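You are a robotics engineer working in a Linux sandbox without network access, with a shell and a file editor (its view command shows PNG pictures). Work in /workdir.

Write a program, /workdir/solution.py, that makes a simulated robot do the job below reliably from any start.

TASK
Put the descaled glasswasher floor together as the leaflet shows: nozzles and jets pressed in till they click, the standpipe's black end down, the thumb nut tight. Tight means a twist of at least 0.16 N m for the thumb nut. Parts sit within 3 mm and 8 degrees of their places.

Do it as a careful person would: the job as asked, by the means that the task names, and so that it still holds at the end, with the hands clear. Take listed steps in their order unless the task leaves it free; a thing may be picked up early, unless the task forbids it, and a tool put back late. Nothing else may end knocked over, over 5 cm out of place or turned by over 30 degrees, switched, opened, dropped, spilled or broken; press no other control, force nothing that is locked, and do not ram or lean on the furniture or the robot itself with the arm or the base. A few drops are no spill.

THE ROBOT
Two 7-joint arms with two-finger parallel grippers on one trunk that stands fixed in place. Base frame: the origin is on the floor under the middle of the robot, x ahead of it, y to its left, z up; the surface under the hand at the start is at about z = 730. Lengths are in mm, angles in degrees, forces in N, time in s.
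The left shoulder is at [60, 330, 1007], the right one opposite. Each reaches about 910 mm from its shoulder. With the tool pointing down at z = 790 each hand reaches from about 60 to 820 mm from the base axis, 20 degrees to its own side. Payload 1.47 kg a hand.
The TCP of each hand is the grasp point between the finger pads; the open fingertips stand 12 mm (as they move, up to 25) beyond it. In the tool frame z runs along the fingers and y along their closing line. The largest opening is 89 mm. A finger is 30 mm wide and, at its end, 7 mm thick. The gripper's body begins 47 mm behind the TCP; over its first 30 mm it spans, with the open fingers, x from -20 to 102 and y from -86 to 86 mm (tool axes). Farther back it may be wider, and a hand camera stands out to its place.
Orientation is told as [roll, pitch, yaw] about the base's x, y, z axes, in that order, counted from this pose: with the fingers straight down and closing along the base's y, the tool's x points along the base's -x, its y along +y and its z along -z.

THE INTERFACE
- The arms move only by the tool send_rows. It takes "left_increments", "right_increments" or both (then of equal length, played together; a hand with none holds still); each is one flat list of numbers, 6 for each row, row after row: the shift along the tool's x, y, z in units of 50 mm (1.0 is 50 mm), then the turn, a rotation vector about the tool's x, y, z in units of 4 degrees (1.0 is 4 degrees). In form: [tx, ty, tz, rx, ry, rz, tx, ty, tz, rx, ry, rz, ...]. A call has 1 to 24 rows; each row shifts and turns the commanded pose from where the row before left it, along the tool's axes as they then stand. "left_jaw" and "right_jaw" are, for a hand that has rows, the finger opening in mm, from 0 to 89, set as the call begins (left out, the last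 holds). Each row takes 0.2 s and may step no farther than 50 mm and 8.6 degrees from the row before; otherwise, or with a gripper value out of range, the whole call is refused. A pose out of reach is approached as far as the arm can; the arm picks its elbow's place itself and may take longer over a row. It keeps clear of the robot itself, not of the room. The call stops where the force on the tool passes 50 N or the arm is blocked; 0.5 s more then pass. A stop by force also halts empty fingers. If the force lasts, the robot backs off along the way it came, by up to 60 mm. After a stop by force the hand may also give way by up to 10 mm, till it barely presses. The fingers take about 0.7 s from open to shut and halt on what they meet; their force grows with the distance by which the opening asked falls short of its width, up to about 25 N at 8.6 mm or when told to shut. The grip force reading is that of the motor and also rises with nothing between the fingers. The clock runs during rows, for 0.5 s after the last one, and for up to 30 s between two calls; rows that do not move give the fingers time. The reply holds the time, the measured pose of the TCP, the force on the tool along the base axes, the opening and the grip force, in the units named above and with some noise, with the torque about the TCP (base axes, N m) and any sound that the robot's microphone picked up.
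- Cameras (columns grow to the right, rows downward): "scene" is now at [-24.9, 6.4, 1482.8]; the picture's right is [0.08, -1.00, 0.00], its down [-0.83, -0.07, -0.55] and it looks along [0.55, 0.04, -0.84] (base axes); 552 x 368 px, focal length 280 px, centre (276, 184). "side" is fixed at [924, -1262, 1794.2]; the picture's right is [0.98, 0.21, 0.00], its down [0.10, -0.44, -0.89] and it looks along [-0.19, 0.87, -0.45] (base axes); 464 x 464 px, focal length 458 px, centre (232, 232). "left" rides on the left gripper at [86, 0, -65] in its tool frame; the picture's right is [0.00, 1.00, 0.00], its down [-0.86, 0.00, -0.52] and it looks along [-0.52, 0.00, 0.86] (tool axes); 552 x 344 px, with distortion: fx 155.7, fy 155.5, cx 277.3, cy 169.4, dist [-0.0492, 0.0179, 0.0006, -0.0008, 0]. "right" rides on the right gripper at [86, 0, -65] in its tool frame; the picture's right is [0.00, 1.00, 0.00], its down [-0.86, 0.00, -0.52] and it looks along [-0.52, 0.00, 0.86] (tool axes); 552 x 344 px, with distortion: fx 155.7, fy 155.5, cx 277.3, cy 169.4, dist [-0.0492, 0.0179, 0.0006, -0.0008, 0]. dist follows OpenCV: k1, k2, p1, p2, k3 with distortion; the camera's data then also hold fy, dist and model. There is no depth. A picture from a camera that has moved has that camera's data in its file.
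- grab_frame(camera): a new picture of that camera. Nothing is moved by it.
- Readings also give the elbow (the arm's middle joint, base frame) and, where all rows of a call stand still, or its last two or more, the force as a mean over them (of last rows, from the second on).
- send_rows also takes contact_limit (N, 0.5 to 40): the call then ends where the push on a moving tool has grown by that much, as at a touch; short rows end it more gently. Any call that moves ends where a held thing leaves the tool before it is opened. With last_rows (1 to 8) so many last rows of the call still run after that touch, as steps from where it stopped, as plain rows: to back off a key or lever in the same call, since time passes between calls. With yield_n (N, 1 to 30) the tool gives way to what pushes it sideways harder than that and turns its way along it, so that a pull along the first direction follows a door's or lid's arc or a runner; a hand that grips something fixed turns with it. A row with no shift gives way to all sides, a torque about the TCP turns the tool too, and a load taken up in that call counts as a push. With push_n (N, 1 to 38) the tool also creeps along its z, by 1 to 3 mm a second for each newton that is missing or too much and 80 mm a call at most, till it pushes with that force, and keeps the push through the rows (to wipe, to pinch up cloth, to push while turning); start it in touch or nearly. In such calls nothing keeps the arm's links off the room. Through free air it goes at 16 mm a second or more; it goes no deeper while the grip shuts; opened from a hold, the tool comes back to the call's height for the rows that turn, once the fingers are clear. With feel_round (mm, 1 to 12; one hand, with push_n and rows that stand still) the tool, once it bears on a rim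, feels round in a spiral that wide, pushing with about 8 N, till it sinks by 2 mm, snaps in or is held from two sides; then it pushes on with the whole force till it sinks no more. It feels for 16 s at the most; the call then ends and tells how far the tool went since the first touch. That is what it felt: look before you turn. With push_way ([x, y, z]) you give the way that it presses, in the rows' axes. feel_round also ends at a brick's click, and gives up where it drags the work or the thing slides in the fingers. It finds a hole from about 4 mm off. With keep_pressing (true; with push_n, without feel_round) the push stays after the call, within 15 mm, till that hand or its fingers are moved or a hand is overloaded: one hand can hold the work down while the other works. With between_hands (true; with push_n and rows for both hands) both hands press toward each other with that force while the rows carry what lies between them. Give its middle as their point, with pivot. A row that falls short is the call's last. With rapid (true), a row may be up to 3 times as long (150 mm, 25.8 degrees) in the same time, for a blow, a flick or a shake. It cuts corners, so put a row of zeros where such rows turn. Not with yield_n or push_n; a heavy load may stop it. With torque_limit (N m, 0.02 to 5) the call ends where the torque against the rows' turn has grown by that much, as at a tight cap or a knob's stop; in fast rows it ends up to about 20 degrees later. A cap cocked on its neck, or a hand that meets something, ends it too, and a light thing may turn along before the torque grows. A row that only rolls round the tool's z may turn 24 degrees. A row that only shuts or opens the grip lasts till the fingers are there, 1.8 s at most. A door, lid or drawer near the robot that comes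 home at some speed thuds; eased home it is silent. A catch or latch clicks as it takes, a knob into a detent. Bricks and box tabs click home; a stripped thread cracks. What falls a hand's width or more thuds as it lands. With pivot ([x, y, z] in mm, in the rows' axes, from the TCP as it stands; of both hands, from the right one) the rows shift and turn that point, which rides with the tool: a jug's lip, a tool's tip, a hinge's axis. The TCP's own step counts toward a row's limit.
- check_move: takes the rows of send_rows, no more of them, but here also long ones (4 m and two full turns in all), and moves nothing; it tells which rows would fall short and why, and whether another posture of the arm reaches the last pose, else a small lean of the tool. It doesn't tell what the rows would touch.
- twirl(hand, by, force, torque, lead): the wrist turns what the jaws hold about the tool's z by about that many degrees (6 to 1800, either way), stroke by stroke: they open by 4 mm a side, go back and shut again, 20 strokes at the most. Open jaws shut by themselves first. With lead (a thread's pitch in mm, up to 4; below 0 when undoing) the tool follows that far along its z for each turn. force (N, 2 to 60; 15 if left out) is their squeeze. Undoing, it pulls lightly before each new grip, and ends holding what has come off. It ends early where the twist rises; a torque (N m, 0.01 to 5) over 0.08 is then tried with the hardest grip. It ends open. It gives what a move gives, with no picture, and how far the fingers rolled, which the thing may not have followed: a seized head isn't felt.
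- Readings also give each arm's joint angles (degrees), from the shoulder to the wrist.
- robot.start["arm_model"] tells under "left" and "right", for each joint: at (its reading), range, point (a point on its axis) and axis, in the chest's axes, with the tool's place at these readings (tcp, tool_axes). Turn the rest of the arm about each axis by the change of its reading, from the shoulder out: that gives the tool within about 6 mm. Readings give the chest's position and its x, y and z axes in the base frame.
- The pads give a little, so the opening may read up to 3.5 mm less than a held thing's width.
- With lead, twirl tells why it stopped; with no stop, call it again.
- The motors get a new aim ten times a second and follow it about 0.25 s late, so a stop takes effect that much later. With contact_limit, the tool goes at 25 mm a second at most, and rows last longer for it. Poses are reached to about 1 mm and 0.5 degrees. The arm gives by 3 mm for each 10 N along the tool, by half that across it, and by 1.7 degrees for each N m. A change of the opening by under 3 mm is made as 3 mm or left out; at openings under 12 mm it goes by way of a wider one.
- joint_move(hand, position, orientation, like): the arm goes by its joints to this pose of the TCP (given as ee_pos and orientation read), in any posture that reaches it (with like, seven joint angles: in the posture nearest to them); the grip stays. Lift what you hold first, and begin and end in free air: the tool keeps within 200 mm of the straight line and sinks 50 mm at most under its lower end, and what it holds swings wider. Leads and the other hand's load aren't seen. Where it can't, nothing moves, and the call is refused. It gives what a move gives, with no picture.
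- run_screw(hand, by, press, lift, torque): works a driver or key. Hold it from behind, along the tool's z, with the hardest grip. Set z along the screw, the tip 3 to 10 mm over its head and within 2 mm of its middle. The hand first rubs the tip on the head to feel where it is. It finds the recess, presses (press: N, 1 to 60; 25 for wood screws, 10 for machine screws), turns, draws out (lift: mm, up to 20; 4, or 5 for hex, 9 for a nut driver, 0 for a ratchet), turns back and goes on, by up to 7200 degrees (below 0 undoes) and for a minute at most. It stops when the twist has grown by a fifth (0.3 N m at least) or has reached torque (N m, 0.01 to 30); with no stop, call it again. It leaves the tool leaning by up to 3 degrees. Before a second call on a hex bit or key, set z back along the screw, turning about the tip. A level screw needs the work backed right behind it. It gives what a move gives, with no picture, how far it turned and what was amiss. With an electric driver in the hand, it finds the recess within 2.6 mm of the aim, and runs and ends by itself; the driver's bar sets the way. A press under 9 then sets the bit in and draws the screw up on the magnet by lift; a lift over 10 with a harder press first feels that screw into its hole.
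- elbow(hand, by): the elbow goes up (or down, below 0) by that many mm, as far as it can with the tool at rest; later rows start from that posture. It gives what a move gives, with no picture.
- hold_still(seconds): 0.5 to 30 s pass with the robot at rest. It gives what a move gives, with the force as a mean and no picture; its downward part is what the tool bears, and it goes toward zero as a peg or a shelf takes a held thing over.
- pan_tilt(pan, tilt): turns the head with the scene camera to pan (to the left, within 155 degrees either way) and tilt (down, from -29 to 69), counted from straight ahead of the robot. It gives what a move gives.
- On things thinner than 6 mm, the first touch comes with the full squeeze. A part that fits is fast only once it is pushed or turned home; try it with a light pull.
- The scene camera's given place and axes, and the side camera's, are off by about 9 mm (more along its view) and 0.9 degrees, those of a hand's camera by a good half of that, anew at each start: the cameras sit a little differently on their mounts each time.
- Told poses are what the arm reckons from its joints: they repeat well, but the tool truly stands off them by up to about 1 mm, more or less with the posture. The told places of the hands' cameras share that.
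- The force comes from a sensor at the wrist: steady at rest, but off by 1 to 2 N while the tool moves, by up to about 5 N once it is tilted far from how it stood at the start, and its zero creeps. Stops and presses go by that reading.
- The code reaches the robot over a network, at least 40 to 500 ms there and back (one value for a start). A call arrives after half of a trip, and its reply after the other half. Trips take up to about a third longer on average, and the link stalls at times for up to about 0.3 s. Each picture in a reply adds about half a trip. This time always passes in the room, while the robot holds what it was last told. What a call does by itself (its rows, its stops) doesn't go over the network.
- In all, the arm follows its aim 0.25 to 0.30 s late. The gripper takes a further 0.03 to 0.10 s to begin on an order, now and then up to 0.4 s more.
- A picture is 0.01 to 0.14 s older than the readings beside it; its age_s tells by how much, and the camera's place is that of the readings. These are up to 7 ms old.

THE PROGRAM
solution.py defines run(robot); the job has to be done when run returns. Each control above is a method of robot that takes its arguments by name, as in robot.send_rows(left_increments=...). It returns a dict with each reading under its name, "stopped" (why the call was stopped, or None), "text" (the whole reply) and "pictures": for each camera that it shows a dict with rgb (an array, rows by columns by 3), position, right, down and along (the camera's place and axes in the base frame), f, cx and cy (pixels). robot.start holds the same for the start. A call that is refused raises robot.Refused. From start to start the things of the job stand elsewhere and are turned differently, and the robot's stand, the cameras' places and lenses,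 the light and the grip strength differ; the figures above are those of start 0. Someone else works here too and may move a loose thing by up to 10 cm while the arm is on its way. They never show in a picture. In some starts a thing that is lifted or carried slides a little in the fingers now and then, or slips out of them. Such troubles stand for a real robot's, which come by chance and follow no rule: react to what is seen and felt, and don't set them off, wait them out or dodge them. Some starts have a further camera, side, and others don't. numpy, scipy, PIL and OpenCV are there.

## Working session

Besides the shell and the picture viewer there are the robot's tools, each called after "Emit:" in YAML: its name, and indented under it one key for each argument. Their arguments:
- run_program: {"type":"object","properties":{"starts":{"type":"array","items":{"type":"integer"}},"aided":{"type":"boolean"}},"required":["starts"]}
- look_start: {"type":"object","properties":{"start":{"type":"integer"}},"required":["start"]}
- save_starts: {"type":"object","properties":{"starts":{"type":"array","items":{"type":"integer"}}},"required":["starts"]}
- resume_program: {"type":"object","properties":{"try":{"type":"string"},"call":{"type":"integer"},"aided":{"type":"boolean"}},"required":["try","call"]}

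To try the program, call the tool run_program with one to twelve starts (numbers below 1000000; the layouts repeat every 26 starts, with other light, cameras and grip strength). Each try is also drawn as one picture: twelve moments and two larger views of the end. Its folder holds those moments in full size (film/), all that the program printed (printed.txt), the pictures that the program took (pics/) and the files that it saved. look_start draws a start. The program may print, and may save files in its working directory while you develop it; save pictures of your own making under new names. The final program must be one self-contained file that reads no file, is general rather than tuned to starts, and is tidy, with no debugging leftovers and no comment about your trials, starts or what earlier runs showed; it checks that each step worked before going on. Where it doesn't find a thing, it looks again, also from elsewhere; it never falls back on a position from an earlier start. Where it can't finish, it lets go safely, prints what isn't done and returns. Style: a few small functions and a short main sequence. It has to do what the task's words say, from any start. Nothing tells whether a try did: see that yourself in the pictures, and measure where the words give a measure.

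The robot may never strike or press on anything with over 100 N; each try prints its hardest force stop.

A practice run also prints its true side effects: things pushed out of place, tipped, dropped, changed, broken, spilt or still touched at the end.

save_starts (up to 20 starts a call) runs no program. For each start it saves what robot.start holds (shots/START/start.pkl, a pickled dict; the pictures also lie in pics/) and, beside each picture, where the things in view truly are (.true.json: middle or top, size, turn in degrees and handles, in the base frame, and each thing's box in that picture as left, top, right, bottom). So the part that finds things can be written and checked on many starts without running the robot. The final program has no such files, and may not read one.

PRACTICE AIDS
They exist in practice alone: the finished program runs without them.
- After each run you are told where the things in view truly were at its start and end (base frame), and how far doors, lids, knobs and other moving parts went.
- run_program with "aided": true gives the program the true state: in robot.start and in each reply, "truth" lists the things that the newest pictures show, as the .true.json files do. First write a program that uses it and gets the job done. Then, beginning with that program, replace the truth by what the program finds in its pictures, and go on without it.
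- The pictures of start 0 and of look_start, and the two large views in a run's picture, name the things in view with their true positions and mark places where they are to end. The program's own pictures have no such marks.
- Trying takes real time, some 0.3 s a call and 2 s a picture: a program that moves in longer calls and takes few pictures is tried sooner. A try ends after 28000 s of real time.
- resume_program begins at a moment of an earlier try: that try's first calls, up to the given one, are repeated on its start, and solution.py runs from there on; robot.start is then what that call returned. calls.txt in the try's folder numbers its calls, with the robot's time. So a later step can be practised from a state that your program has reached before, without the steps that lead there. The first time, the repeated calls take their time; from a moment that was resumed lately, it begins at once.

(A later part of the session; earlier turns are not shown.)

```bash
cd /workdir/dev; ls; cat build.sh; cat s/1_base.py
```

```text
base.py
build.sh
cal023.pkl
ex1.py
ex10.py
ex11.py
ex12.py
ex13.py
ex14.py
ex15.py
ex16.py
ex17.py
ex18.py
ex19.py
ex2.py
ex20.py
ex3.py
ex4.py
ex5.py
ex6.py
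ex7.py
ex8.py
ex9.py
exlib.py
fit.py
off.py
off2.py
s
show.sh
src
st.py
sv.py
t1.py
t10.py
t11.py
t12.py
t13.py
t14.py
t15.py
t16.py
t2.py
t3.py
t4.py
t5.py
t6.py
t7.py
t8.py
t9.py
vt.py
#!/bin/bash
# build.sh [extra file]: development build
cd /workdir/dev; cat s/[1-9]*.py $1 > ../solution.py
"""Puts the glasswasher floor together in the order of the leaflet.

Lengths are in mm and angles in degrees. A part's own frame has its origin in the middle of its bottom and z up its axis.
"""
from typing import NamedTuple

import cv2
import numpy as np
from scipy.optimize import least_squares
from scipy.spatial.transform import Rotation

TABLE, PLATE, SPINDLE = 730.0, 765.0, 868.0
UP = np.array([0.0, 0.0, 1.0])
norm = np.linalg.norm


class Kind(NamedTuple):
    name: str
    count: int
    profile: tuple      # (height, radius) from the bottom up
    colour: tuple       # log of red/green, blue/green and green, against the table
    seat: float         # height of its bottom when fitted
    grip: float         # the fingertips hold it this far above its bottom
    bore: float = 0
    bar: tuple = ()     # an arm's half width, thickness and holes' radius
    holes: tuple = ()   # where these holes lie along the arm


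PIPE = Kind('standpipe', 1, ((0, 15), (58, 15)), (0.23, -0.18, 0.38), 737, 36, 11)
CUP = Kind('filter cup', 2, ((0, 24), (40, 24)), (0.18, -0.1, -0.1), 737, 30.5, 21)
LID = Kind('strainer lid', 2, ((0, 20), (7, 20), (7, 26), (11, 26), (11, 7), (23, 7)), (-0.5, 0.32, -0.35), 770, 13)
BUSH = Kind('bush', 1, ((0, 16), (15, 16)), (0.46, -1.35, -0.18), 785, 4, 5.5)
WASH = Kind('wash arm', 1, ((0, 22), (18, 22)), (0.15, -0.1, 0.25), 800, 4, 5.5, (15, 14, 4.45), (-115, -60, 60, 115))
NOZZLE = Kind('nozzle', 4, ((0, 3.3), (1.2, 4.4), (8, 4.4), (8, 9), (17, 9), (20, 5.4)), (1.3, 0, -1), 806, 9.7)
SPACER = Kind('spacer', 1, ((0, 13), (14, 13)), (0.18, 0.03, -1.15), 818, 3, 5.5)
RINSE = Kind('rinse arm', 1, ((0, 17), (17, 17)), (0.2, -0.15, 0.45), 832, 4, 5.5, (10, 13, 3.6), (-112, -55, 55, 112))
JET = Kind('jet', 4, ((0, 2.5), (1.2, 3.5), (8, 3.5), (8, 7), (17, 7), (20, 4.2)), (-0.68, -0.41, -0.31), 837, 9.7)
WASHER = Kind('washer', 1, ((0, 14.5), (8, 14.5)), (1.43, -0.14, -0.94), 849, 2, 5.5)
NUT = Kind('thumb nut', 1, ((0, 16), (16, 16)), (0.24, -0.16, 0.13), 857, 4, 5.2)
KINDS = PIPE, CUP, LID, BUSH, WASH, NOZZLE, SPACER, RINSE, JET, WASHER, NUT
CUP_HOLES, PIPE_HOLE = ((100, -85), (-100, -85)), (90, 85)


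class Trouble(Exception):
    """A step that did not work."""


# ---------------------------------------------------------------- geometry

def wrap(angle, period=360):
    return (angle + period / 2) % period - period / 2


def way(heading):
    return np.array([np.cos(np.radians(heading)), np.sin(np.radians(heading)), 0.0])


def heading_of(v):
    return np.degrees(np.arctan2(v[1], v[0]))


def turned(vector):
    return Rotation.from_rotvec(vector, degrees=True).as_matrix()


def tool_axes(heading, lean=0.0):
    """Tool pointing down with its camera toward the heading, then leaning its tip that way."""
    return turned(heading * UP) @ np.diag([1.0, -1.0, -1.0]) @ turned([0, lean, 0])


def tool_angles(axes):
    """The tool's heading, and the rotation vector that tips it from straight down."""
    swing = np.array([axes[1, 2], -axes[0, 2], 0])
    swing *= np.degrees(np.arctan2(norm(swing), -axes[2, 2])) / (norm(swing) + 1e-12)
    return heading_of(turned(-swing) @ axes[:, 0]), swing


def fingertip(opening):
    """How far the fingertips stand beyond the TCP."""
    return np.sqrt(55 ** 2 - (opening / 2 - 9) ** 2) - 30.15


def circle(centre, radius, n=24):
    """A curve is an array of rows [point, tangent]."""
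    a = np.arange(n) * 2 * np.pi / n
    out = np.column_stack([np.cos(a), np.sin(a), 0 * a])
    return np.stack([centre + radius * out, np.cross(UP, out)], 1)


def segment(a, b, step):
    a, b = np.array(a, float), np.array(b, float)
    n = int(norm(b - a) / step) + 1
    t = (np.arange(n)[:, None] + 0.5) / n
    return np.stack([a + t * (b - a), 0 * t + (b - a) / norm(b - a)], 1)


def rectangle(x, y, z, step=10):
    corners = [[-x, -y, z], [x, -y, z], [x, y, z], [-x, y, z], [-x, -y, z]]
    return np.vstack([segment(a, b, step) for a, b in zip(corners, corners[1:])])


def moved(curve, origin, frame):
    return curve @ frame.T + [origin, [0, 0, 0]]


def placed(curve, x, y, heading):
    return moved(curve, [x, y, 0], turned(heading * UP))


def outline(kind, eye):
    """The edges that a part shows to a point, all in its own frame."""
    z, r = np.array(kind.profile, float).T
    curves = [circle([0, 0, h], radius, int(10 + 1.5 * radius)) for h, radius in kind.profile]
    for (a, radius), (b, above) in zip(kind.profile, kind.profile[1:]):
        if b - a > 3 and radius == above and norm(eye[:2]) > radius:
            for side in (1, -1):
                out = radius * way(heading_of(eye) + side * np.degrees(np.arccos(radius / norm(eye[:2]))))
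                curves.append(segment(out + a * UP, out + b * UP, 3))
    curve = np.vstack(curves)
    rays = (eye - curve[:, 0]) / norm(eye - curve[:, 0], axis=1, keepdims=True)
    probes = curve[:, None, 0] + np.array([-30, -15, -8, -4, -2, -0.7, 0.7, 2, 4, 8, 15, 30])[:, None] * rays[:, None]
    hidden = (norm(probes[..., :2], axis=2) < np.interp(probes[..., 2], z, r, 0, 0) - 0.1).any(1)
    top = z[-1] * (eye[2] > 0)
    curves = [curve[~hidden & (curve[:, 0, 2] != top)], curve[curve[:, 0, 2] == top]]
    if kind.bore:
        curves.append(circle([0, 0, top], kind.bore, int(10 + 1.5 * kind.bore)))
    if kind.bar:
        half, thick, bore = kind.bar
        low = rectangle(135, half, 0)
        bar = np.vstack([rectangle(135, half, thick), low[np.sum((eye - low[:, 0]) * np.cross(low[:, 1], UP), 1) > 20]])
        curves = curves[1:] + [bar[abs(bar[:, 0, 0]) > r[0] + 4]] + [circle([x, 0, thick], bore, 14) for x in kind.holes]
    return np.vstack(curves)


class Part:
    """A part at rest on a level: upright (tilt 0), lying with its top toward the heading (90) or upside down (180)."""

    def __init__(self, kind, x, y, heading=0.0, tilt=0, level=TABLE):
        self.kind, self.x, self.y, self.heading, self.tilt, self.level = kind, x, y, heading, tilt, level
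        self.length, self.radius = np.max(kind.profile, 0)
        self.frame = turned(heading * UP) @ turned([0, tilt, 0])
        self.middle = np.array([x, y, level + (self.radius if tilt == 90 else self.length / 2)])
        self.origin = self.middle - self.length / 2 * self.frame[:, 2]

    def at(self, x, y, heading):
        return Part(self.kind, x, y, heading, self.tilt, self.level)

    def blocks(self):
        """Level outlines with everything of the part under them."""
        top = 2 * self.middle[2] - self.level
        if self.tilt == 90:
            shapes = [rectangle(self.length / 2, self.radius, top, 2)]
        else:
            shapes = [circle([0, 0, top], self.radius)]
        if self.kind.bar:
            shapes.append(rectangle(135, self.kind.bar[0], self.level + self.kind.bar[1], 4))
        return [placed(shape, self.x, self.y, self.heading) for shape in shapes]


FLOOR = np.vstack([rectangle(150, 140, PLATE), circle([0, 0, PLATE], 31.8), circle([*PIPE_HOLE, PLATE], 15.3),
                   *[circle([*hole, PLATE], 24.6) for hole in CUP_HOLES]])
```

```bash
cd /workdir/dev; cat s/2_see.py
```

```text
# ---------------------------------------------------------------- pictures

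class View:
    """A picture of a hand's camera, with the gripper masked out."""

    def __init__(self, picture, hand, opening):
        self.hand, self.opening = hand, opening
        self.rgb = cv2.GaussianBlur(picture['rgb'].astype(np.float32), (0, 0), 0.6)
        self.focal = np.array([picture['f'], picture.get('fy', picture['f'])])
        self.middle = np.array([picture['cx'], picture['cy']])
        self.dist = picture.get('dist', np.zeros(5))
        self.told = np.array(picture['position'], float)
        self.told_axes = np.column_stack([picture[k] for k in ('right', 'down', 'along')])
        self.axes = self.told_axes @ hand.mount_axes.T
        self.tcp = self.told - self.axes @ hand.mount
        self.mask_gripper()
        table = self.rgb[(self.free > 0) & (self.rgb[..., 2] > self.rgb[..., 0] + 12)]
        tones = np.log((self.rgb + 8) / ((np.median(table, 0) if len(table) else 120) + 8))
        self.tones = np.float32(tones @ [[1, 0, 0], [-1, -1, 1], [0, 1, 0]])

    def mask_gripper(self):
        self.free = np.ones(self.rgb.shape[:2], np.float32)
        self.free[-80:] = 0
        for side in (1, -1):
            for low, high, thick in ((0, 19, 7), (19, 40, 13), (40, 70, 45)):
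                corners = [[x, side * (self.opening / 2 + y), fingertip(self.opening) - z]
                           for x in (-15, 15) for y in (0, thick) for z in (low, high)]
                self.hide(self.tcp + corners @ self.axes.T)

    def hide(self, points):
        hull = cv2.convexHull(np.round(self.pixel(points)).astype(np.int32))
        cv2.fillConvexPoly(self.free, hull, 0)
        cv2.polylines(self.free, [hull], True, 0, 4)

    def camera(self):
        """The camera's place and axes, corrected for the way it sits on its mount."""
        return self.told + self.told_axes @ self.hand.eye[:3], self.told_axes @ turned(self.hand.eye[3:6])

    def pixel(self, points):
        place, axes = self.camera()
        d = (points - place) @ axes
        depth = np.maximum(d[..., 2], 0.35 * norm(d, axis=-1))
        x, y = d[..., 0] / depth, d[..., 1] / depth
        k1, k2, p1, p2, k3 = self.dist
        r2 = x * x + y * y
        gain = 1 + r2 * (k1 + r2 * (k2 + r2 * k3)) + 2 * (p1 * y + p2 * x)
        return np.stack([x * gain + p2 * r2, y * gain + p1 * r2], -1) * self.focal + self.middle

    @staticmethod
    def read(image, pixels):
        values = cv2.remap(image, np.float32(pixels).reshape(-1, pixels.shape[-2], 2), None, cv2.INTER_LINEAR)
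        return values.reshape(pixels.shape[:-1] + image.shape[2:])

    def normals(self, curve):
        pixels = self.pixel(curve[:, 0])
        along = self.pixel(curve[:, 0] + 0.1 * curve[:, 1]) - pixels
        along /= norm(along, axis=1, keepdims=True) + 1e-9
        return pixels, along[:, ::-1] * [1, -1]

    def contrast(self, curve):
        """How much the picture changes across a curve, from 0 to 1."""
        pixels, normals = self.normals(curve)
        seen = self.read(self.free, pixels) > 0.99
        change = norm(self.read(self.rgb, pixels + normals) - self.read(self.rgb, pixels - normals), axis=1)
        return np.sum(np.minimum(change / 30, 1)[seen]) / max(seen.sum(), 0.3 * len(seen))

    def edges(self, curve, reach):
        """For each point of a curve: the nearest strong edge, its normal to the dark side and its weight (nan if hidden)."""
        pixels, normals = self.normals(curve)
        steps = np.arange(-reach - 0.75, reach + 0.8, 0.25)
        across = pixels[:, None] + steps[:, None] * normals[:, None]
        aside = normals[:, None, ::-1] * [0.7, -0.7]
        colours = sum(self.read(self.rgb, across + k * aside) for k in (-1, 0, 1)) / 3
        change, steps = colours[:, 4:] - colours[:, :-4], steps[3:-3]
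        slope = norm(change, axis=2)
        a, b, c = slope[:, :-2], slope[:, 1:-1], slope[:, 2:]
        peaks = b * ((b >= a) & (b > c)) * np.exp(-0.5 * (steps / reach) ** 2)
        best = np.arange(len(curve)), peaks.argmax(1)
        shift = steps[best[1]] + 0.125 * np.clip((a - c)[best] / np.minimum((a - 2 * b + c)[best], -1e-6), -1, 1)
        weights = np.where(self.read(self.free, across).min(1) > 0.99, np.clip((peaks[best] - 2) / 12, 0, 1), np.nan)
        darker = np.where(change[:, 1:-1][best].sum(1) < 0, 1, -1)
        return pixels + shift[:, None] * normals, darker[:, None] * normals, weights


def fit(views, model, start, slack, reaches=(3, 2, 1.5)):
    """Fits a shape to the edges seen; model(view, values) gives that view's curve as a function of the values.

    Gives the values and, for each view, the share of the curve that was found."""
    values = start = np.array(start, float)
    for reach in reaches:
        shapes = [model(view, values) for view in views]
        found = [view.edges(shape(values), reach) for view, shape in zip(views, shapes)]
        weights = np.nan_to_num(np.concatenate([weight for _, _, weight in found]))

        def misses(v):
            return [np.sum((view.pixel(shape(v)[:, 0]) - pixels) * normals, 1) + view.hand.eye[6]
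                    for view, shape, (pixels, normals, _) in zip(views, shapes, found)]

        def errors(step):
            return np.r_[weights * np.concatenate(misses(values + step)), 0.3 * (values + step - start) / slack]

        values = values + least_squares(errors, 0 * values, loss='cauchy', f_scale=0.2 * reach, max_nfev=12).x
    return values, np.array([np.nansum(weight * (abs(miss) < 0.7)) / max(np.isfinite(weight).sum(), 0.3 * len(weight))
                             for miss, (_, _, weight) in zip(misses(values), found)])


def fit_part(views, kind, pose, start, slack, reaches=(3, 1.5, 1.5), focus=None):
    """Fits pose(values) -> (origin, frame) of a part. Blur lets small parts look a little thinner or thicker."""
    length, radius = np.max(kind.profile, 0)

    def model(view, values):
        origin, frame = pose(values[:-1])
        curve = outline(kind, frame.T @ (view.camera()[0] - origin))
        if focus is not None:
            curve = np.vstack([curve] + 5 * [curve[abs(curve[:, 0, 0] - focus) < 26]])
        swell = (curve - length / 2 * UP) * [[0 if kind.bar else 1 / max(radius, 10)], [0]]
        return lambda v: moved(curve + v[-1] * swell, *pose(v[:-1]))

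    values, found = fit(views, model, [*start, -0.1], np.r_[slack, 0.5], reaches)
    return values[:-1], found


def fit_floor(views, floor, reaches=(3, 2, 1.5)):
    return fit(views, lambda view, _: lambda v: placed(FLOOR, *v), floor, np.array([3, 3, 1]), reaches)


def calibrate(views, hands, floor):
    """Fits the plate's place together with each hand's eye: the camera's shift and turn on its mount, and its bloom."""
    def model(view, _):
        def shape(v):
            view.hand.eye = v[3:].reshape(2, 7)[hands.index(view.hand)]
            return placed(FLOOR, *v[:3])
        return shape

    slack = np.r_[20, 20, 10, [3, 3, 6, 0.4, 0.4, 0.4, 0.3] * 2]
    fits = [fit(views, model, np.r_[floor + a * UP, np.zeros(14)], slack, (8, 5, 3, 2, 1.5, 1.5)) for a in (0, 90, 180, 270)]
    values, found = max(fits, key=lambda result: result[1].sum())
    print('CAL', values, found, np.array([r[1].mean() for r in fits]))  # dbg
    if found.min() < 0.5:
        raise Trouble('the floor plate was not found')
    hands[0].eye, hands[1].eye = values[3:].reshape(2, 7)
    return values[:3]


# ---------------------------------------------------------------- the table from above

CELL = 2.0
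GRID = np.stack(np.meshgrid(np.arange(200, 1060, CELL), np.arange(-750, 750, CELL), indexing='ij'), -1)


def cells(points):
    return np.clip(np.round((points[..., :2] - GRID[0, 0]) / CELL), 0, np.array(GRID.shape[:2]) - 1).astype(np.int32)


def disc(radius):
    size = int(radius / CELL)
    return np.uint8(norm(np.mgrid[-size:size + 1, -size:size + 1], axis=0) * CELL <= radius)


def relief(blocks):
    """A map of heights."""
    heights = np.zeros(GRID.shape[:2], np.float32)
    for block in sorted(blocks, key=lambda block: block[0, 0, 2]):
        cv2.fillConvexPoly(heights, cv2.convexHull(cells(block[:, 0])[:, ::-1].copy()), block[0, 0, 2])
    return heights


def from_above(views, z):
    """The level z as all views show it together: its colours, and its edges by their doubled angle."""
    points = np.dstack([GRID, np.full(GRID.shape[:2], z)])[::4, ::4]
    total = np.zeros(GRID.shape[:2] + (6,), np.float32)
    for view in views:
        rays = (points - view.told) / norm(points - view.told, axis=2, keepdims=True)
        coarse = np.dstack([view.pixel(points), rays[..., 2] ** 4 * (rays @ view.told_axes[:, 2] > 0.4)])
        fine = view.read(np.float32(coarse), np.mgrid[:GRID.shape[1], :GRID.shape[0]].T / 4)
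        weight = view.read(view.free, fine[..., :2]) * fine[..., 2]
        colours = view.read(view.tones, fine[..., :2])
        dx, dy = np.gradient(colours * np.float32([0.8, 0.8, 1.7]), axis=(0, 1))
        edges = np.sum((dx + 1j * dy) ** 2, 2)
        edges /= abs(edges) + 0.01
        total += weight[..., None] * np.dstack([colours, edges.real, edges.imag, np.ones_like(weight)])
    colours = np.where(total[..., 5:] > 0.01, total[..., :3] / (total[..., 5:] + 1e-9), 9)
    return colours, total[..., 3:5] / (total[..., 5:] + 0.02)


def likeness(colours, colour):
    return np.exp(-0.5 * np.sum(((colours - colour) / (np.array([0.2, 0.2, 0.5]) + 0.25 * np.abs(colour))) ** 2, -1))


def gathered(image, curve, weights=1.0):
    """For each cell: the mean of the image along the curve, placed there."""
    offsets = np.round(curve[:, 0, :2] / CELL).astype(int)
    size = abs(offsets).max(0)
    stencil = np.zeros(2 * size + 1)
    np.add.at(stencil, tuple((offsets + size).T), weights / len(curve))
    return cv2.filter2D(np.float32(image), -1, stencil, borderType=cv2.BORDER_CONSTANT)


def search(level, rim, face, colour, headings=(0,)):
    """For each cell: how well a thing with that rim and coloured face shows there, and at which heading."""
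    colours, edges = level
    alike = likeness(colours, colour)
    best, angle = np.zeros((2,) + GRID.shape[:2])
    for heading in headings:
        curve = placed(rim, 0, 0, heading)
        across = -(curve[:, 1, 0] + 1j * curve[:, 1, 1]) ** 2
        score = gathered(edges[..., 0], curve, across.real) + gathered(edges[..., 1], curve, across.imag)
        score *= gathered(alike, placed(face, 0, 0, heading))
        best, angle = np.maximum(best, score), np.where(score > best, heading, angle)
    return best, angle


def peak(scores, angles, allowed=1):
    cell = np.unravel_index((scores * allowed).argmax(), scores.shape)
    return (scores * allowed)[cell], np.r_[GRID[cell], angles[cell]]


def find_table(views):
    colours, _ = from_above(views, TABLE)
    blue = cv2.morphologyEx(np.uint8(norm(colours[..., :2], axis=2) < 0.2) * (colours[..., 2] > -1), cv2.MORPH_OPEN, disc(6))
    patches = cv2.findContours(blue, cv2.RETR_EXTERNAL, cv2.CHAIN_APPROX_SIMPLE)[0]
    patches = [patch for patch in patches if cv2.contourArea(patch) * CELL ** 2 > 150 ** 2]
    if not patches:
        raise Trouble('the table was not found')
    return cv2.fillConvexPoly(0 * blue, cv2.convexHull(np.vstack(patches)), 1)


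def find_floor(views, headings):
    colours, edges = from_above(views, PLATE)
    level = colours, cv2.GaussianBlur(edges, (0, 0), 1.5)
    return peak(*search(level, FLOOR, rectangle(130, 50, 0), (0.15, -0.1, 0.3), headings))[1]


def find_leaflet(views, free):
    """The standing leaflet, as steps that rise from the foot of its front."""
    foot, face = segment([0, -210, 0], [0, 210, 0], 4), segment([9, -210, 0], [9, 210, 0], 4)
    colours, edges = from_above(views, TABLE + 2)
    level = colours, cv2.GaussianBlur(edges, (0, 0), 1)
    score, place = peak(*search(level, foot, face, (0.45, -0.35, 0.15), np.arange(-40, 40, 1.5)), free)
    print('LEAF', place, round(score, 2))  # dbg
    if score < 0.05:
        raise Trouble('the leaflet was not found')
    return [placed(rectangle(97 * (1 - k / 20), 215, TABLE + 13.3 * (k + 1), 4) + [[97, 0, 0], [0, 0, 0]], *place) for k in range(20)]


def find_rack(views, free):
    rim = rectangle(115, 45, TABLE + 14, 4)
    score, place = peak(*search(from_above(views, TABLE + 14), rim, rectangle(100, 10, 0), (0.1, -0.05, -0.45), range(0, 180, 2)), free)
    print('RACK', place, round(score, 2))  # dbg
    return [placed(rim, *place)] if score > 0.15 else []


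def part_scores(views, kind, level):
    length, radius = np.max(kind.profile, 0)
    if kind.bar:
        rim = np.vstack([rectangle(135, kind.bar[0], 0, 5), circle([0, 0, 0], radius), circle([0, 0, 0], kind.bore, 12)])
        face = rectangle(130, kind.bar[0] - 5, 0)
        return search(from_above(views, level + kind.bar[1]), rim, face, kind.colour, np.arange(0, 180, 1.5))
    if kind in (NOZZLE, JET):
        rim, face = circle([0, 0, 0], radius), circle([0, 0, 0], radius / 2)
        return search(from_above(views, level + (13 if kind is NOZZLE else 8)), rim, face, kind.colour)
    top, inner = (11, 7) if kind is LID else (length, kind.bore)
    rim = np.vstack([circle([0, 0, 0], r, int(2 * r) + 6) for r in (radius, inner)])
    return search(from_above(views, level + top), rim, circle([0, 0, 0], (radius + inner) / 2), kind.colour)


def find_parts(views, kinds, free, level=TABLE):
    """Finds one part for each entry of kinds, the clearest first."""
    scores = {kind: part_scores(views, kind, level) for kind in set(kinds)}
    kinds, parts = list(kinds), []
    while kinds:
        kind = max(kinds, key=lambda kind: peak(*scores[kind], free)[0] * (2 if kind.bar else 1))
        score, place = peak(*scores[kind], free)
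        if score < 0.08:
            break
        kinds.remove(kind)
        parts.append(Part(kind, *place, level=level))
        free = free * (cv2.dilate(relief(parts[-1].blocks()), disc(6)) == 0)
        parts[-1].score = score  # dbg
    for part in parts: part.second = peak(*scores[part.kind], free)[0]  # dbg
    return parts


# ---------------------------------------------------------------- parts from close by

def shadow(view, part, corner, size):
    """The share of each pixel of a patch that a part covers."""
    rings = view.pixel(np.array([moved(circle([0, 0, h], r, 16), part.origin, part.frame)[:, 0] for h, r in part.kind.profile]))
    rings = np.round((rings - corner + 0.5) * 4 - 0.5).astype(np.int32)
    image = np.zeros((4 * size, 4 * size), np.float32)
    for a, b in zip(rings, rings[1:]):
        cv2.fillConvexPoly(image, cv2.convexHull(np.vstack([a, b])), 1)
    return cv2.GaussianBlur(cv2.resize(image, (size, size), interpolation=cv2.INTER_AREA), (0, 0), 1)


def find_rest(views, part, size=64):
    """Tells from its coloured patch whether a part stands, lies or is upside down."""
    patches = []
    for view in views:
        corner = np.round(view.pixel(part.middle)).astype(int) - size // 2
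        pixels = corner + np.mgrid[:size, :size].T
        off = norm(view.read(view.tones, pixels)[..., :2] - part.kind.colour[:2], axis=2) / norm(part.kind.colour[:2])
        patches.append((view, corner, np.clip(1.6 - 1.8 * off, 0, 1), view.read(view.free, pixels)))

    def miss(place, tilt):
        guess = Part(part.kind, *place, tilt, part.level)
        return np.concatenate([((shadow(view, guess, corner, size) - seen) * free).ravel() for view, corner, seen, free in patches])

    results = []
    for tilt, heading in [(0, 0), (180, 0)] + [(90, a) for a in range(0, 360, 45)]:
        place = np.array([part.x, part.y, heading], float)
        for _ in range(7):
            slopes = np.column_stack([(miss(place + d, tilt) - miss(place - d, tilt)) / 2 for d in np.diag([1, 1, 8.0])])
            place -= np.linalg.solve(slopes.T @ slopes + 0.1 * np.eye(3), slopes.T @ miss(place, tilt)) * [1, 1, 8]
        results.append((np.sum(miss(place, tilt) ** 2), *place, tilt))
    print('  REST', [(round(float(r[0])), r[4], int(r[3] % 360)) for r in sorted(results)[:6]])  # dbg
    return Part(part.kind, *min(results)[1:], part.level)


def locate(views, part):
    """Measures how a loose part rests; the last view has to show it there."""
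    if part.kind in (NOZZLE, JET):
        part = find_rest(views, part)
    else:
        views = views[-1:]

    def pose(v):
        return part.at(*v).origin, part.at(*v).frame

    turns = part.kind.bar or part.tilt == 90
    reaches = (2, 1.5) if part.kind in (NOZZLE, JET) else (5, 3, 1.5)
    place, found = fit_part(views, part.kind, pose, [part.x, part.y, part.heading], [3, 3, 8 if turns else 0.01], reaches)
    print('  LOCATE', part.kind.name, part.tilt, place, found)  # dbg
    if found[-1] < 0.35:
        raise Trouble(f'the {part.kind.name} is not where it was')
    return part.at(*place)


def measure_arm(view, arm, focus=None):
    """An arm on the spindle turns freely and may tip a little."""
    def pose(v):
        frame = turned(v[2] * UP) @ turned([0, v[3], 0])
        return np.array([v[0], v[1], arm.level + 9 + 0.25 * abs(v[3])]) - 9 * frame[:, 2], frame

    curve = outline(arm.kind, arm.frame.T @ (view.told - arm.origin))
    start = max(([arm.x, arm.y, arm.heading + a, tip] for a in np.arange(-15, 15, 0.6) for tip in np.arange(-4, 4.1, 0.8)),
                key=lambda v: view.contrast(moved(curve, *pose(v))))
    values, found = fit_part([view], arm.kind, pose, start, [0.7, 0.7, 5, 3], (2, 1.5, 1.5), focus)
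    print('  ARM', values, found)  # dbg
    if found[0] < 0.25:
        raise Trouble(f'the {arm.kind.name} does not show on the spindle')
    return arm.at(*values[:3])
```

```bash
cd /workdir/dev; cat s/3_move.py
```

```text
# ---------------------------------------------------------------- the hands

class Hand:
    """One arm. It keeps track of the commanded pose, on which all rows build."""

    def __init__(self, robot, side):
        self.robot, self.side, self.sign = robot, side, 1 if side == 'left' else -1
        self.shoulder = np.array([60, 330 * self.sign, 1007.0])
        self.home = np.array([400, 450 * self.sign, 1000.0])
        self.eye, self.grip = np.zeros(7), None
        self.reset_posture()
        self.read(robot.hold_still(seconds=0.5))
        picture = robot.grab_frame(camera=side)['pictures'][side]
        self.mount = self.seen_axes.T @ (picture['position'] - self.seen)
        self.mount_axes = self.seen_axes.T @ np.column_stack([picture[k] for k in ('right', 'down', 'along')])

    def read(self, reply, anew=True):
        self.reply = reply
        self.seen = np.array(reply[self.side + '_ee_pos'], float)
        angles = Rotation.from_euler('xyz', reply[self.side + '_orientation'], degrees=True)
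        self.seen_axes = angles.as_matrix() @ np.diag([-1.0, 1.0, -1.0])
        self.force = np.array(reply[self.side + '_contact_force'], float)
        self.opening = reply[self.side + '_opening']
        if anew:
            self.at, self.axes, self.count = self.seen, self.seen_axes, 1
        elif norm(self.force) < 1.5:
            self.count = min(self.count + 1, 8)
            self.at = self.at + (self.seen - self.at) / self.count
            self.axes = self.axes @ turned(Rotation.from_matrix(self.axes.T @ self.seen_axes).as_rotvec(degrees=True) / self.count)
        trace(self)  # dbg

    def reset_posture(self):
        self.read(self.robot.joint_move(hand=self.side, position=self.home.tolist(), orientation=[0, 0, 180],
                                        like=[-19, -22, 0, 133, 0, 68, -19]))

    def look(self):
        view = View(self.robot.grab_frame(camera=self.side)['pictures'][self.side], self, self.opening)
        keep(view)  # dbg
        return view

    def follow(self, poses, jaw=None, **options):
        """Plays a list of (place, axes) as rows. Gives False where a touch that was asked for ended them."""
        if jaw is not None:
            options[self.side + '_jaw'] = float(np.clip(jaw, 0, 89))
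        for first in range(0, len(poses), 24):
            rows = []
            for at, axes in poses[first:first + 24]:
                rows += [*self.axes.T @ (at - self.at) / 50, *Rotation.from_matrix(self.axes.T @ axes).as_rotvec(degrees=True) / 4]
                self.at, self.axes = at, axes
            reply = self.robot.send_rows(**{self.side + '_increments': [float(x) for x in rows]}, **options)
            ended = reply['stopped'] or ('out of reach' in reply['text'] and 'out of reach')
            self.read(reply, anew=ended or 'push_n' in options)
            if self.grip and self.opening < self.grip.width - 4.5:
                name, self.grip = self.grip.kind.name, None
                raise Trouble(f'the {name} slipped out of the fingers')
            if ended and not {'contact_limit', 'push_n'} & set(options):
                raise Trouble(ended)
            if ended:
                return False
        return True

    def path(self, at, axes, step=45, start=None, longer=0):
        """A straight way, turning so that the camera never passes between the hand and the shoulder."""
        ends = []
        for place, (heading, swing) in ((self.at if start is None else start, tool_angles(self.axes)), (at, tool_angles(axes))):
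            azimuth = heading_of(place - self.shoulder)
            ends.append(np.r_[place, azimuth + wrap(heading - azimuth), swing])
        change = ends[1] - ends[0]
        n = int(max((norm(change[:3]) + longer) / step, norm(change[3:]) / 7)) + 1
        return [(q[:3], turned(q[4:]) @ tool_axes(q[3])) for q in np.linspace(*ends, n + 1)[1:]]

    def go(self, at, axes=None, step=45, **options):
        return self.follow(self.path(np.array(at, float), self.axes if axes is None else axes, step), **options)

    def jaw(self, opening):
        self.follow([(self.at, self.axes)] * 2, jaw=opening)

    def release(self, gap=12):
        self.grip = None
        self.jaw(self.opening + gap)

    def strain(self, at, axes):
        """What poses cost the arm; no end of it where they are out of reach."""
        flange = at - 247 * axes[..., 2] - self.shoulder
        aside = flange - np.sum(flange * axes[..., 2], -1, keepdims=True) * axes[..., 2]
        stretch = norm(flange - 76 * aside / norm(aside, axis=-1, keepdims=True), axis=-1)
        twist = abs(wrap(heading_of(axes[..., 0].T) - heading_of(flange.T)))
        cost = (np.maximum(stretch - 600, 0) / 20) ** 2 + (np.maximum(300 - stretch, 0) / 70) ** 2 + (twist / 110) ** 2
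        return np.where((stretch > 644) | (stretch < 150) | (twist > 155), np.inf, cost)


def gripper_points(opening):
    """Points all over the gripper's underside, in the tool's frame."""
    fingers = [[x, side * (opening / 2 + y), fingertip(opening) - z] for side in (1, -1) for x in (-15, -7.5, 0, 7.5, 15)
               for y, z in ((0, 0), (7, 0), (12, 19), (14, 35), (20, 42), (27, 48), (35, 54), (42, 58))]
    palm = [[x, y, -47] for x in range(-20, 103, 10) for y in range(-40, 41, 10) if x <= 20 or abs(y) <= 30]
    wrist = [circle([0, 0, -z], radius, 30)[:, 0] for z, radius in ((75, 50), (110, 55), (150, 65), (200, 90), (247, 125))]
    return np.vstack([fingers, palm, *wrist])


class Room:
    """The heights of all that is in the way, with several margins."""

    def __init__(self, blocks):
        heights = np.maximum(relief(blocks), TABLE - 20)
        self.maps = np.array([cv2.dilate(heights, disc(margin)) + margin / 2 for margin in (2, 4, 8, 14)])

    def crowding(self, points):
        i, j = np.moveaxis(cells(points), -1, 0)
        return np.tensordot([20, 2, 0.6, 0.2], np.sqrt((points[..., 2] < self.maps[:, i, j]).sum(-1)), 1)

    def cost(self, hand, at, axes, points):
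        return hand.strain(at, axes) + self.crowding(at[..., None, :] + points @ np.swapaxes(axes, -1, -2))


class Grip:
    """How a part sits in a hand. The pads close on the vertical through a point, their lowest corner level with it."""

    def __init__(self, hand, part, point, width, heading, lean):
        self.hand, self.kind, self.tilt, self.width, self.lean = hand, part.kind, part.tilt, width, lean
        axes = tool_axes(heading, lean)
        at = point + (15 - lean / 3) * np.sin(np.radians(lean)) * UP - axes @ [-lean / 3, 0, fingertip(width)]
        self.origin, self.frame = axes.T @ (part.origin - at), axes.T @ part.frame

    @classmethod
    def upright(cls, hand, kind, lean):
        part = Part(kind, 0, 0)
        return cls(hand, part, part.origin + kind.grip * UP, 2 * np.interp(kind.grip + 1, *np.transpose(kind.profile)), 0, lean)

    def pose(self, origin, frame):
        """The tool's pose that puts the part there."""
        axes = frame @ self.frame.T
        return origin - axes @ self.origin, axes

    def cost(self, room, origin, frame, top, gap=12):
        """The cost of holding the part there, and of bringing its bottom down from the height top."""
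        at, axes = self.pose(origin, frame)
        return room.cost(self.hand, at, axes, gripper_points(self.width + gap)) + self.hand.strain(at + (top - origin[2]) * UP, axes)

    def points(self):
        part = Part(self.kind, 0, 0, level=0)
        rims = np.vstack(part.blocks())[:, 0]
        return self.origin + np.vstack([rims, rims * [1, 1, 0], [[0, 0, 0]]]) @ self.frame.T

    def where(self):
        return self.hand.seen + self.hand.seen_axes @ self.origin

    def go(self, origin, frame, **options):
        return self.hand.go(*self.pose(origin, frame), **options)

    def measure(self):
        """Looks where the part sits between the pads. Gives the view, with the part masked out."""
        view = self.hand.look()

        def pose(v):
            return view.tcp + view.axes @ (self.origin + self.frame[:, :2] @ v), view.axes @ self.frame

        shift, found = fit_part([view], self.kind, pose, [0, 0], [5, 1])
        print('  HELD', self.kind.name, shift, found)  # dbg
        self.origin = self.origin + self.frame[:, :2] @ shift
        view.hide(view.tcp + self.points() @ view.axes.T)
        return view


# ---------------------------------------------------------------- the workplace

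class Bench:
    """What is known of the table and all on it."""

    def __init__(self, robot):
        self.left, self.right = self.hands = [Hand(robot, side) for side in ('left', 'right')]
        self.floor = self.table = None
        self.others, self.loose, self.fitted, self.angles = [], [], [], {}

    def site(self, kind, spot=(0, 0)):
        """A part in its place: spot is given on the plate or, for nozzles and jets, on their arm."""
        heading = self.angles.get({NOZZLE: WASH, JET: RINSE}.get(kind, kind), self.floor[2])
        x, y, _ = self.floor + turned(heading * UP) @ [*spot, 0]
        return Part(kind, x, y, heading, level=kind.seat)

    def open_spots(self, kind):
        spots = {PIPE: [PIPE_HOLE], CUP: CUP_HOLES, LID: CUP_HOLES,
                 NOZZLE: [(x, 0) for x in WASH.holes], JET: [(x, 0) for x in RINSE.holes]}.get(kind, [(0, 0)])
        return [spot for spot in spots if (kind, spot) not in self.fitted]

    def missing(self):
        return [kind for kind in KINDS for _ in self.open_spots(kind)]

    def spindle(self):
        return np.r_[self.floor[:2], SPINDLE]

    def floor_blocks(self, without=()):
        shapes = rectangle(150, 140, PLATE, 4), circle([0, 0, 785], 30), circle([0, 0, SPINDLE], 5)
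        parts = [self.site(*entry) for entry in self.fitted if entry[0] not in without]
        return [placed(shape, *self.floor) for shape in shapes] + [block for part in parts for block in part.blocks()]

    def blocks(self, without=()):
        loose = [block for part in self.loose if part not in without for block in part.blocks()]
        return self.floor_blocks(without) + self.others + loose

    def free(self, blocks, margin=0):
        return cv2.dilate(self.table, disc(10)) * (cv2.dilate(relief(blocks), disc(margin)) == 0)

    def travel(self, hand, at, axes, jaw=None, alone=True):
        """Moves a hand up, across and down, by the lowest way that is clear."""
        other = self.right if hand is self.left else self.left
        if alone and norm(other.at - other.home) > 20:
            self.park(other)
        room = Room(self.blocks())
        points = np.vstack([gripper_points(hand.opening), gripper_points(jaw or hand.opening)] + ([hand.grip.points()] if hand.grip else []))
        rises = range(0, 300, 25)
        for up, down, back in sorted(((a, b, c) for a in rises for b in rises for c in (0, 80, 160)), key=lambda r: r @ np.array([1, 1, 2])):
            start, end = hand.at + up * UP, at + down * UP
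            if room.cost(hand, start, hand.axes, points) > 50 + hand.strain(hand.at, hand.axes):
                continue
            poses = [(start, hand.axes)] + hand.path(end, axes, 45, start, 3.2 * back)
            places, frames = (np.array(x) for x in zip(*poses))
            places[:, 0] -= back * np.sin(np.linspace(0, np.pi, len(poses)))
            swept = places[:, None] + points @ np.swapaxes(frames, 1, 2)
            if np.isfinite(hand.strain(places[1:], frames[1:]).sum()) and not room.crowding(np.linspace(swept[:-1], swept[1:], 4)).any():
                break
        else:
            raise Trouble('there is no clear way')
        print('  WAY', up, down, back)  # dbg
        if up:
            hand.go(start)
        hand.follow(list(zip(places, frames))[1:], jaw=jaw)
        if down:
            hand.go(at)

    def park(self, hand):
        self.travel(hand, hand.home, tool_axes(0), alone=False)
        if abs(hand.reply[hand.side + '_joint angles'][2]) > 15:
            hand.reset_posture()

    def look_at(self, point, distance, hands=None, turn=0):
        """Looks down at a point, the camera turned aside from the arm's direction by about that much."""
        room, points, options = Room(self.blocks()), gripper_points(70), []
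        for hand in hands or self.hands:
            azimuth = heading_of(point - hand.shoulder)
            for off, lean, slant in ((a, b, c) for a in range(-135, 136, 15) for b in (0, 15, 30, 45) for c in (10, 20, 32)):
                axes = tool_axes(azimuth + turn + off, lean)
                at = point - axes @ (distance * turned([0, -slant, 0])[:, 2] + hand.mount)
                cost = room.cost(hand, at, axes, points) + 3 * room.crowding(at - 10 * UP + points @ axes.T)
                options.append((cost + abs(off) / 15 + abs(slant - lean - 15) / 15 + norm(at - hand.at) / 400, hand, at, axes))
        cost, hand, at, axes = min(options, key=lambda option: option[0])
        if cost > 40:
            raise Trouble('there is no place to look from')
        self.travel(hand, at, axes, jaw=70)
        return hand.look()

    def overview(self):
        views = []
        for hand in self.hands:
            if self.table is not None:
                self.park(hand)
            for y, lean in ((500, 0), (410, 30), (130, 30)):
                hand.go([530, hand.sign * y, 955], tool_axes(-90 * hand.sign, lean), jaw=89)
                views.append(hand.look())
            hand.go(hand.home, tool_axes(0))
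        return views

    def meet(self):
        """Finds the plate and the leaflet roughly, then measures the plate and the cameras from close by."""
        views = self.overview()
        self.table, self.floor = find_table(views), find_floor(views, range(0, 180, 3))
        self.others = find_leaflet(views, self.free(self.floor_blocks(), 4))
        middle = np.r_[self.floor[:2], PLATE]
        close = [self.look_at(middle, distance, [hand], turn) for hand in self.hands for distance, turn in ((255, -70), (235, 0), (255, 70))]
        before, self.floor = self.floor, calibrate(close, self.hands, find_floor(close, range(0, 180, 3)))
        if norm(self.floor[:2] - before[:2]) > 15:
            views = self.overview()
        self.take_stock(views + close)

    def survey(self, extra):
        """Looks the table over again, and from so many places more."""
        views = self.overview()
        floor, found = fit_floor(views, find_floor(views, self.floor[2] + np.arange(-30, 31, 3)), (4, 2, 1.5))
        print('REFLOOR', floor - self.floor, found)  # dbg
        if norm(floor - self.floor) > 2:
            self.angles = {kind: angle + floor[2] - self.floor[2] for kind, angle in self.angles.items()}
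            self.floor = floor
        for angle in np.arange(extra) * 137.5:
            views.append(self.look_at(np.r_[self.floor[:2], TABLE] + way(angle) * [150, 350, 0], 260, turn=60 * np.sin(angle)))
        self.take_stock(views)

    def take_stock(self, views):
        for view in views:
            view.mask_gripper()
        self.table = find_table(views)
        self.others = find_leaflet(views, self.free(self.floor_blocks()))
        self.others += find_rack(views, self.free(self.floor_blocks() + self.others))
        self.loose = find_parts(views, self.missing(), self.free(self.floor_blocks() + self.others))
        stock(self)  # dbg
```

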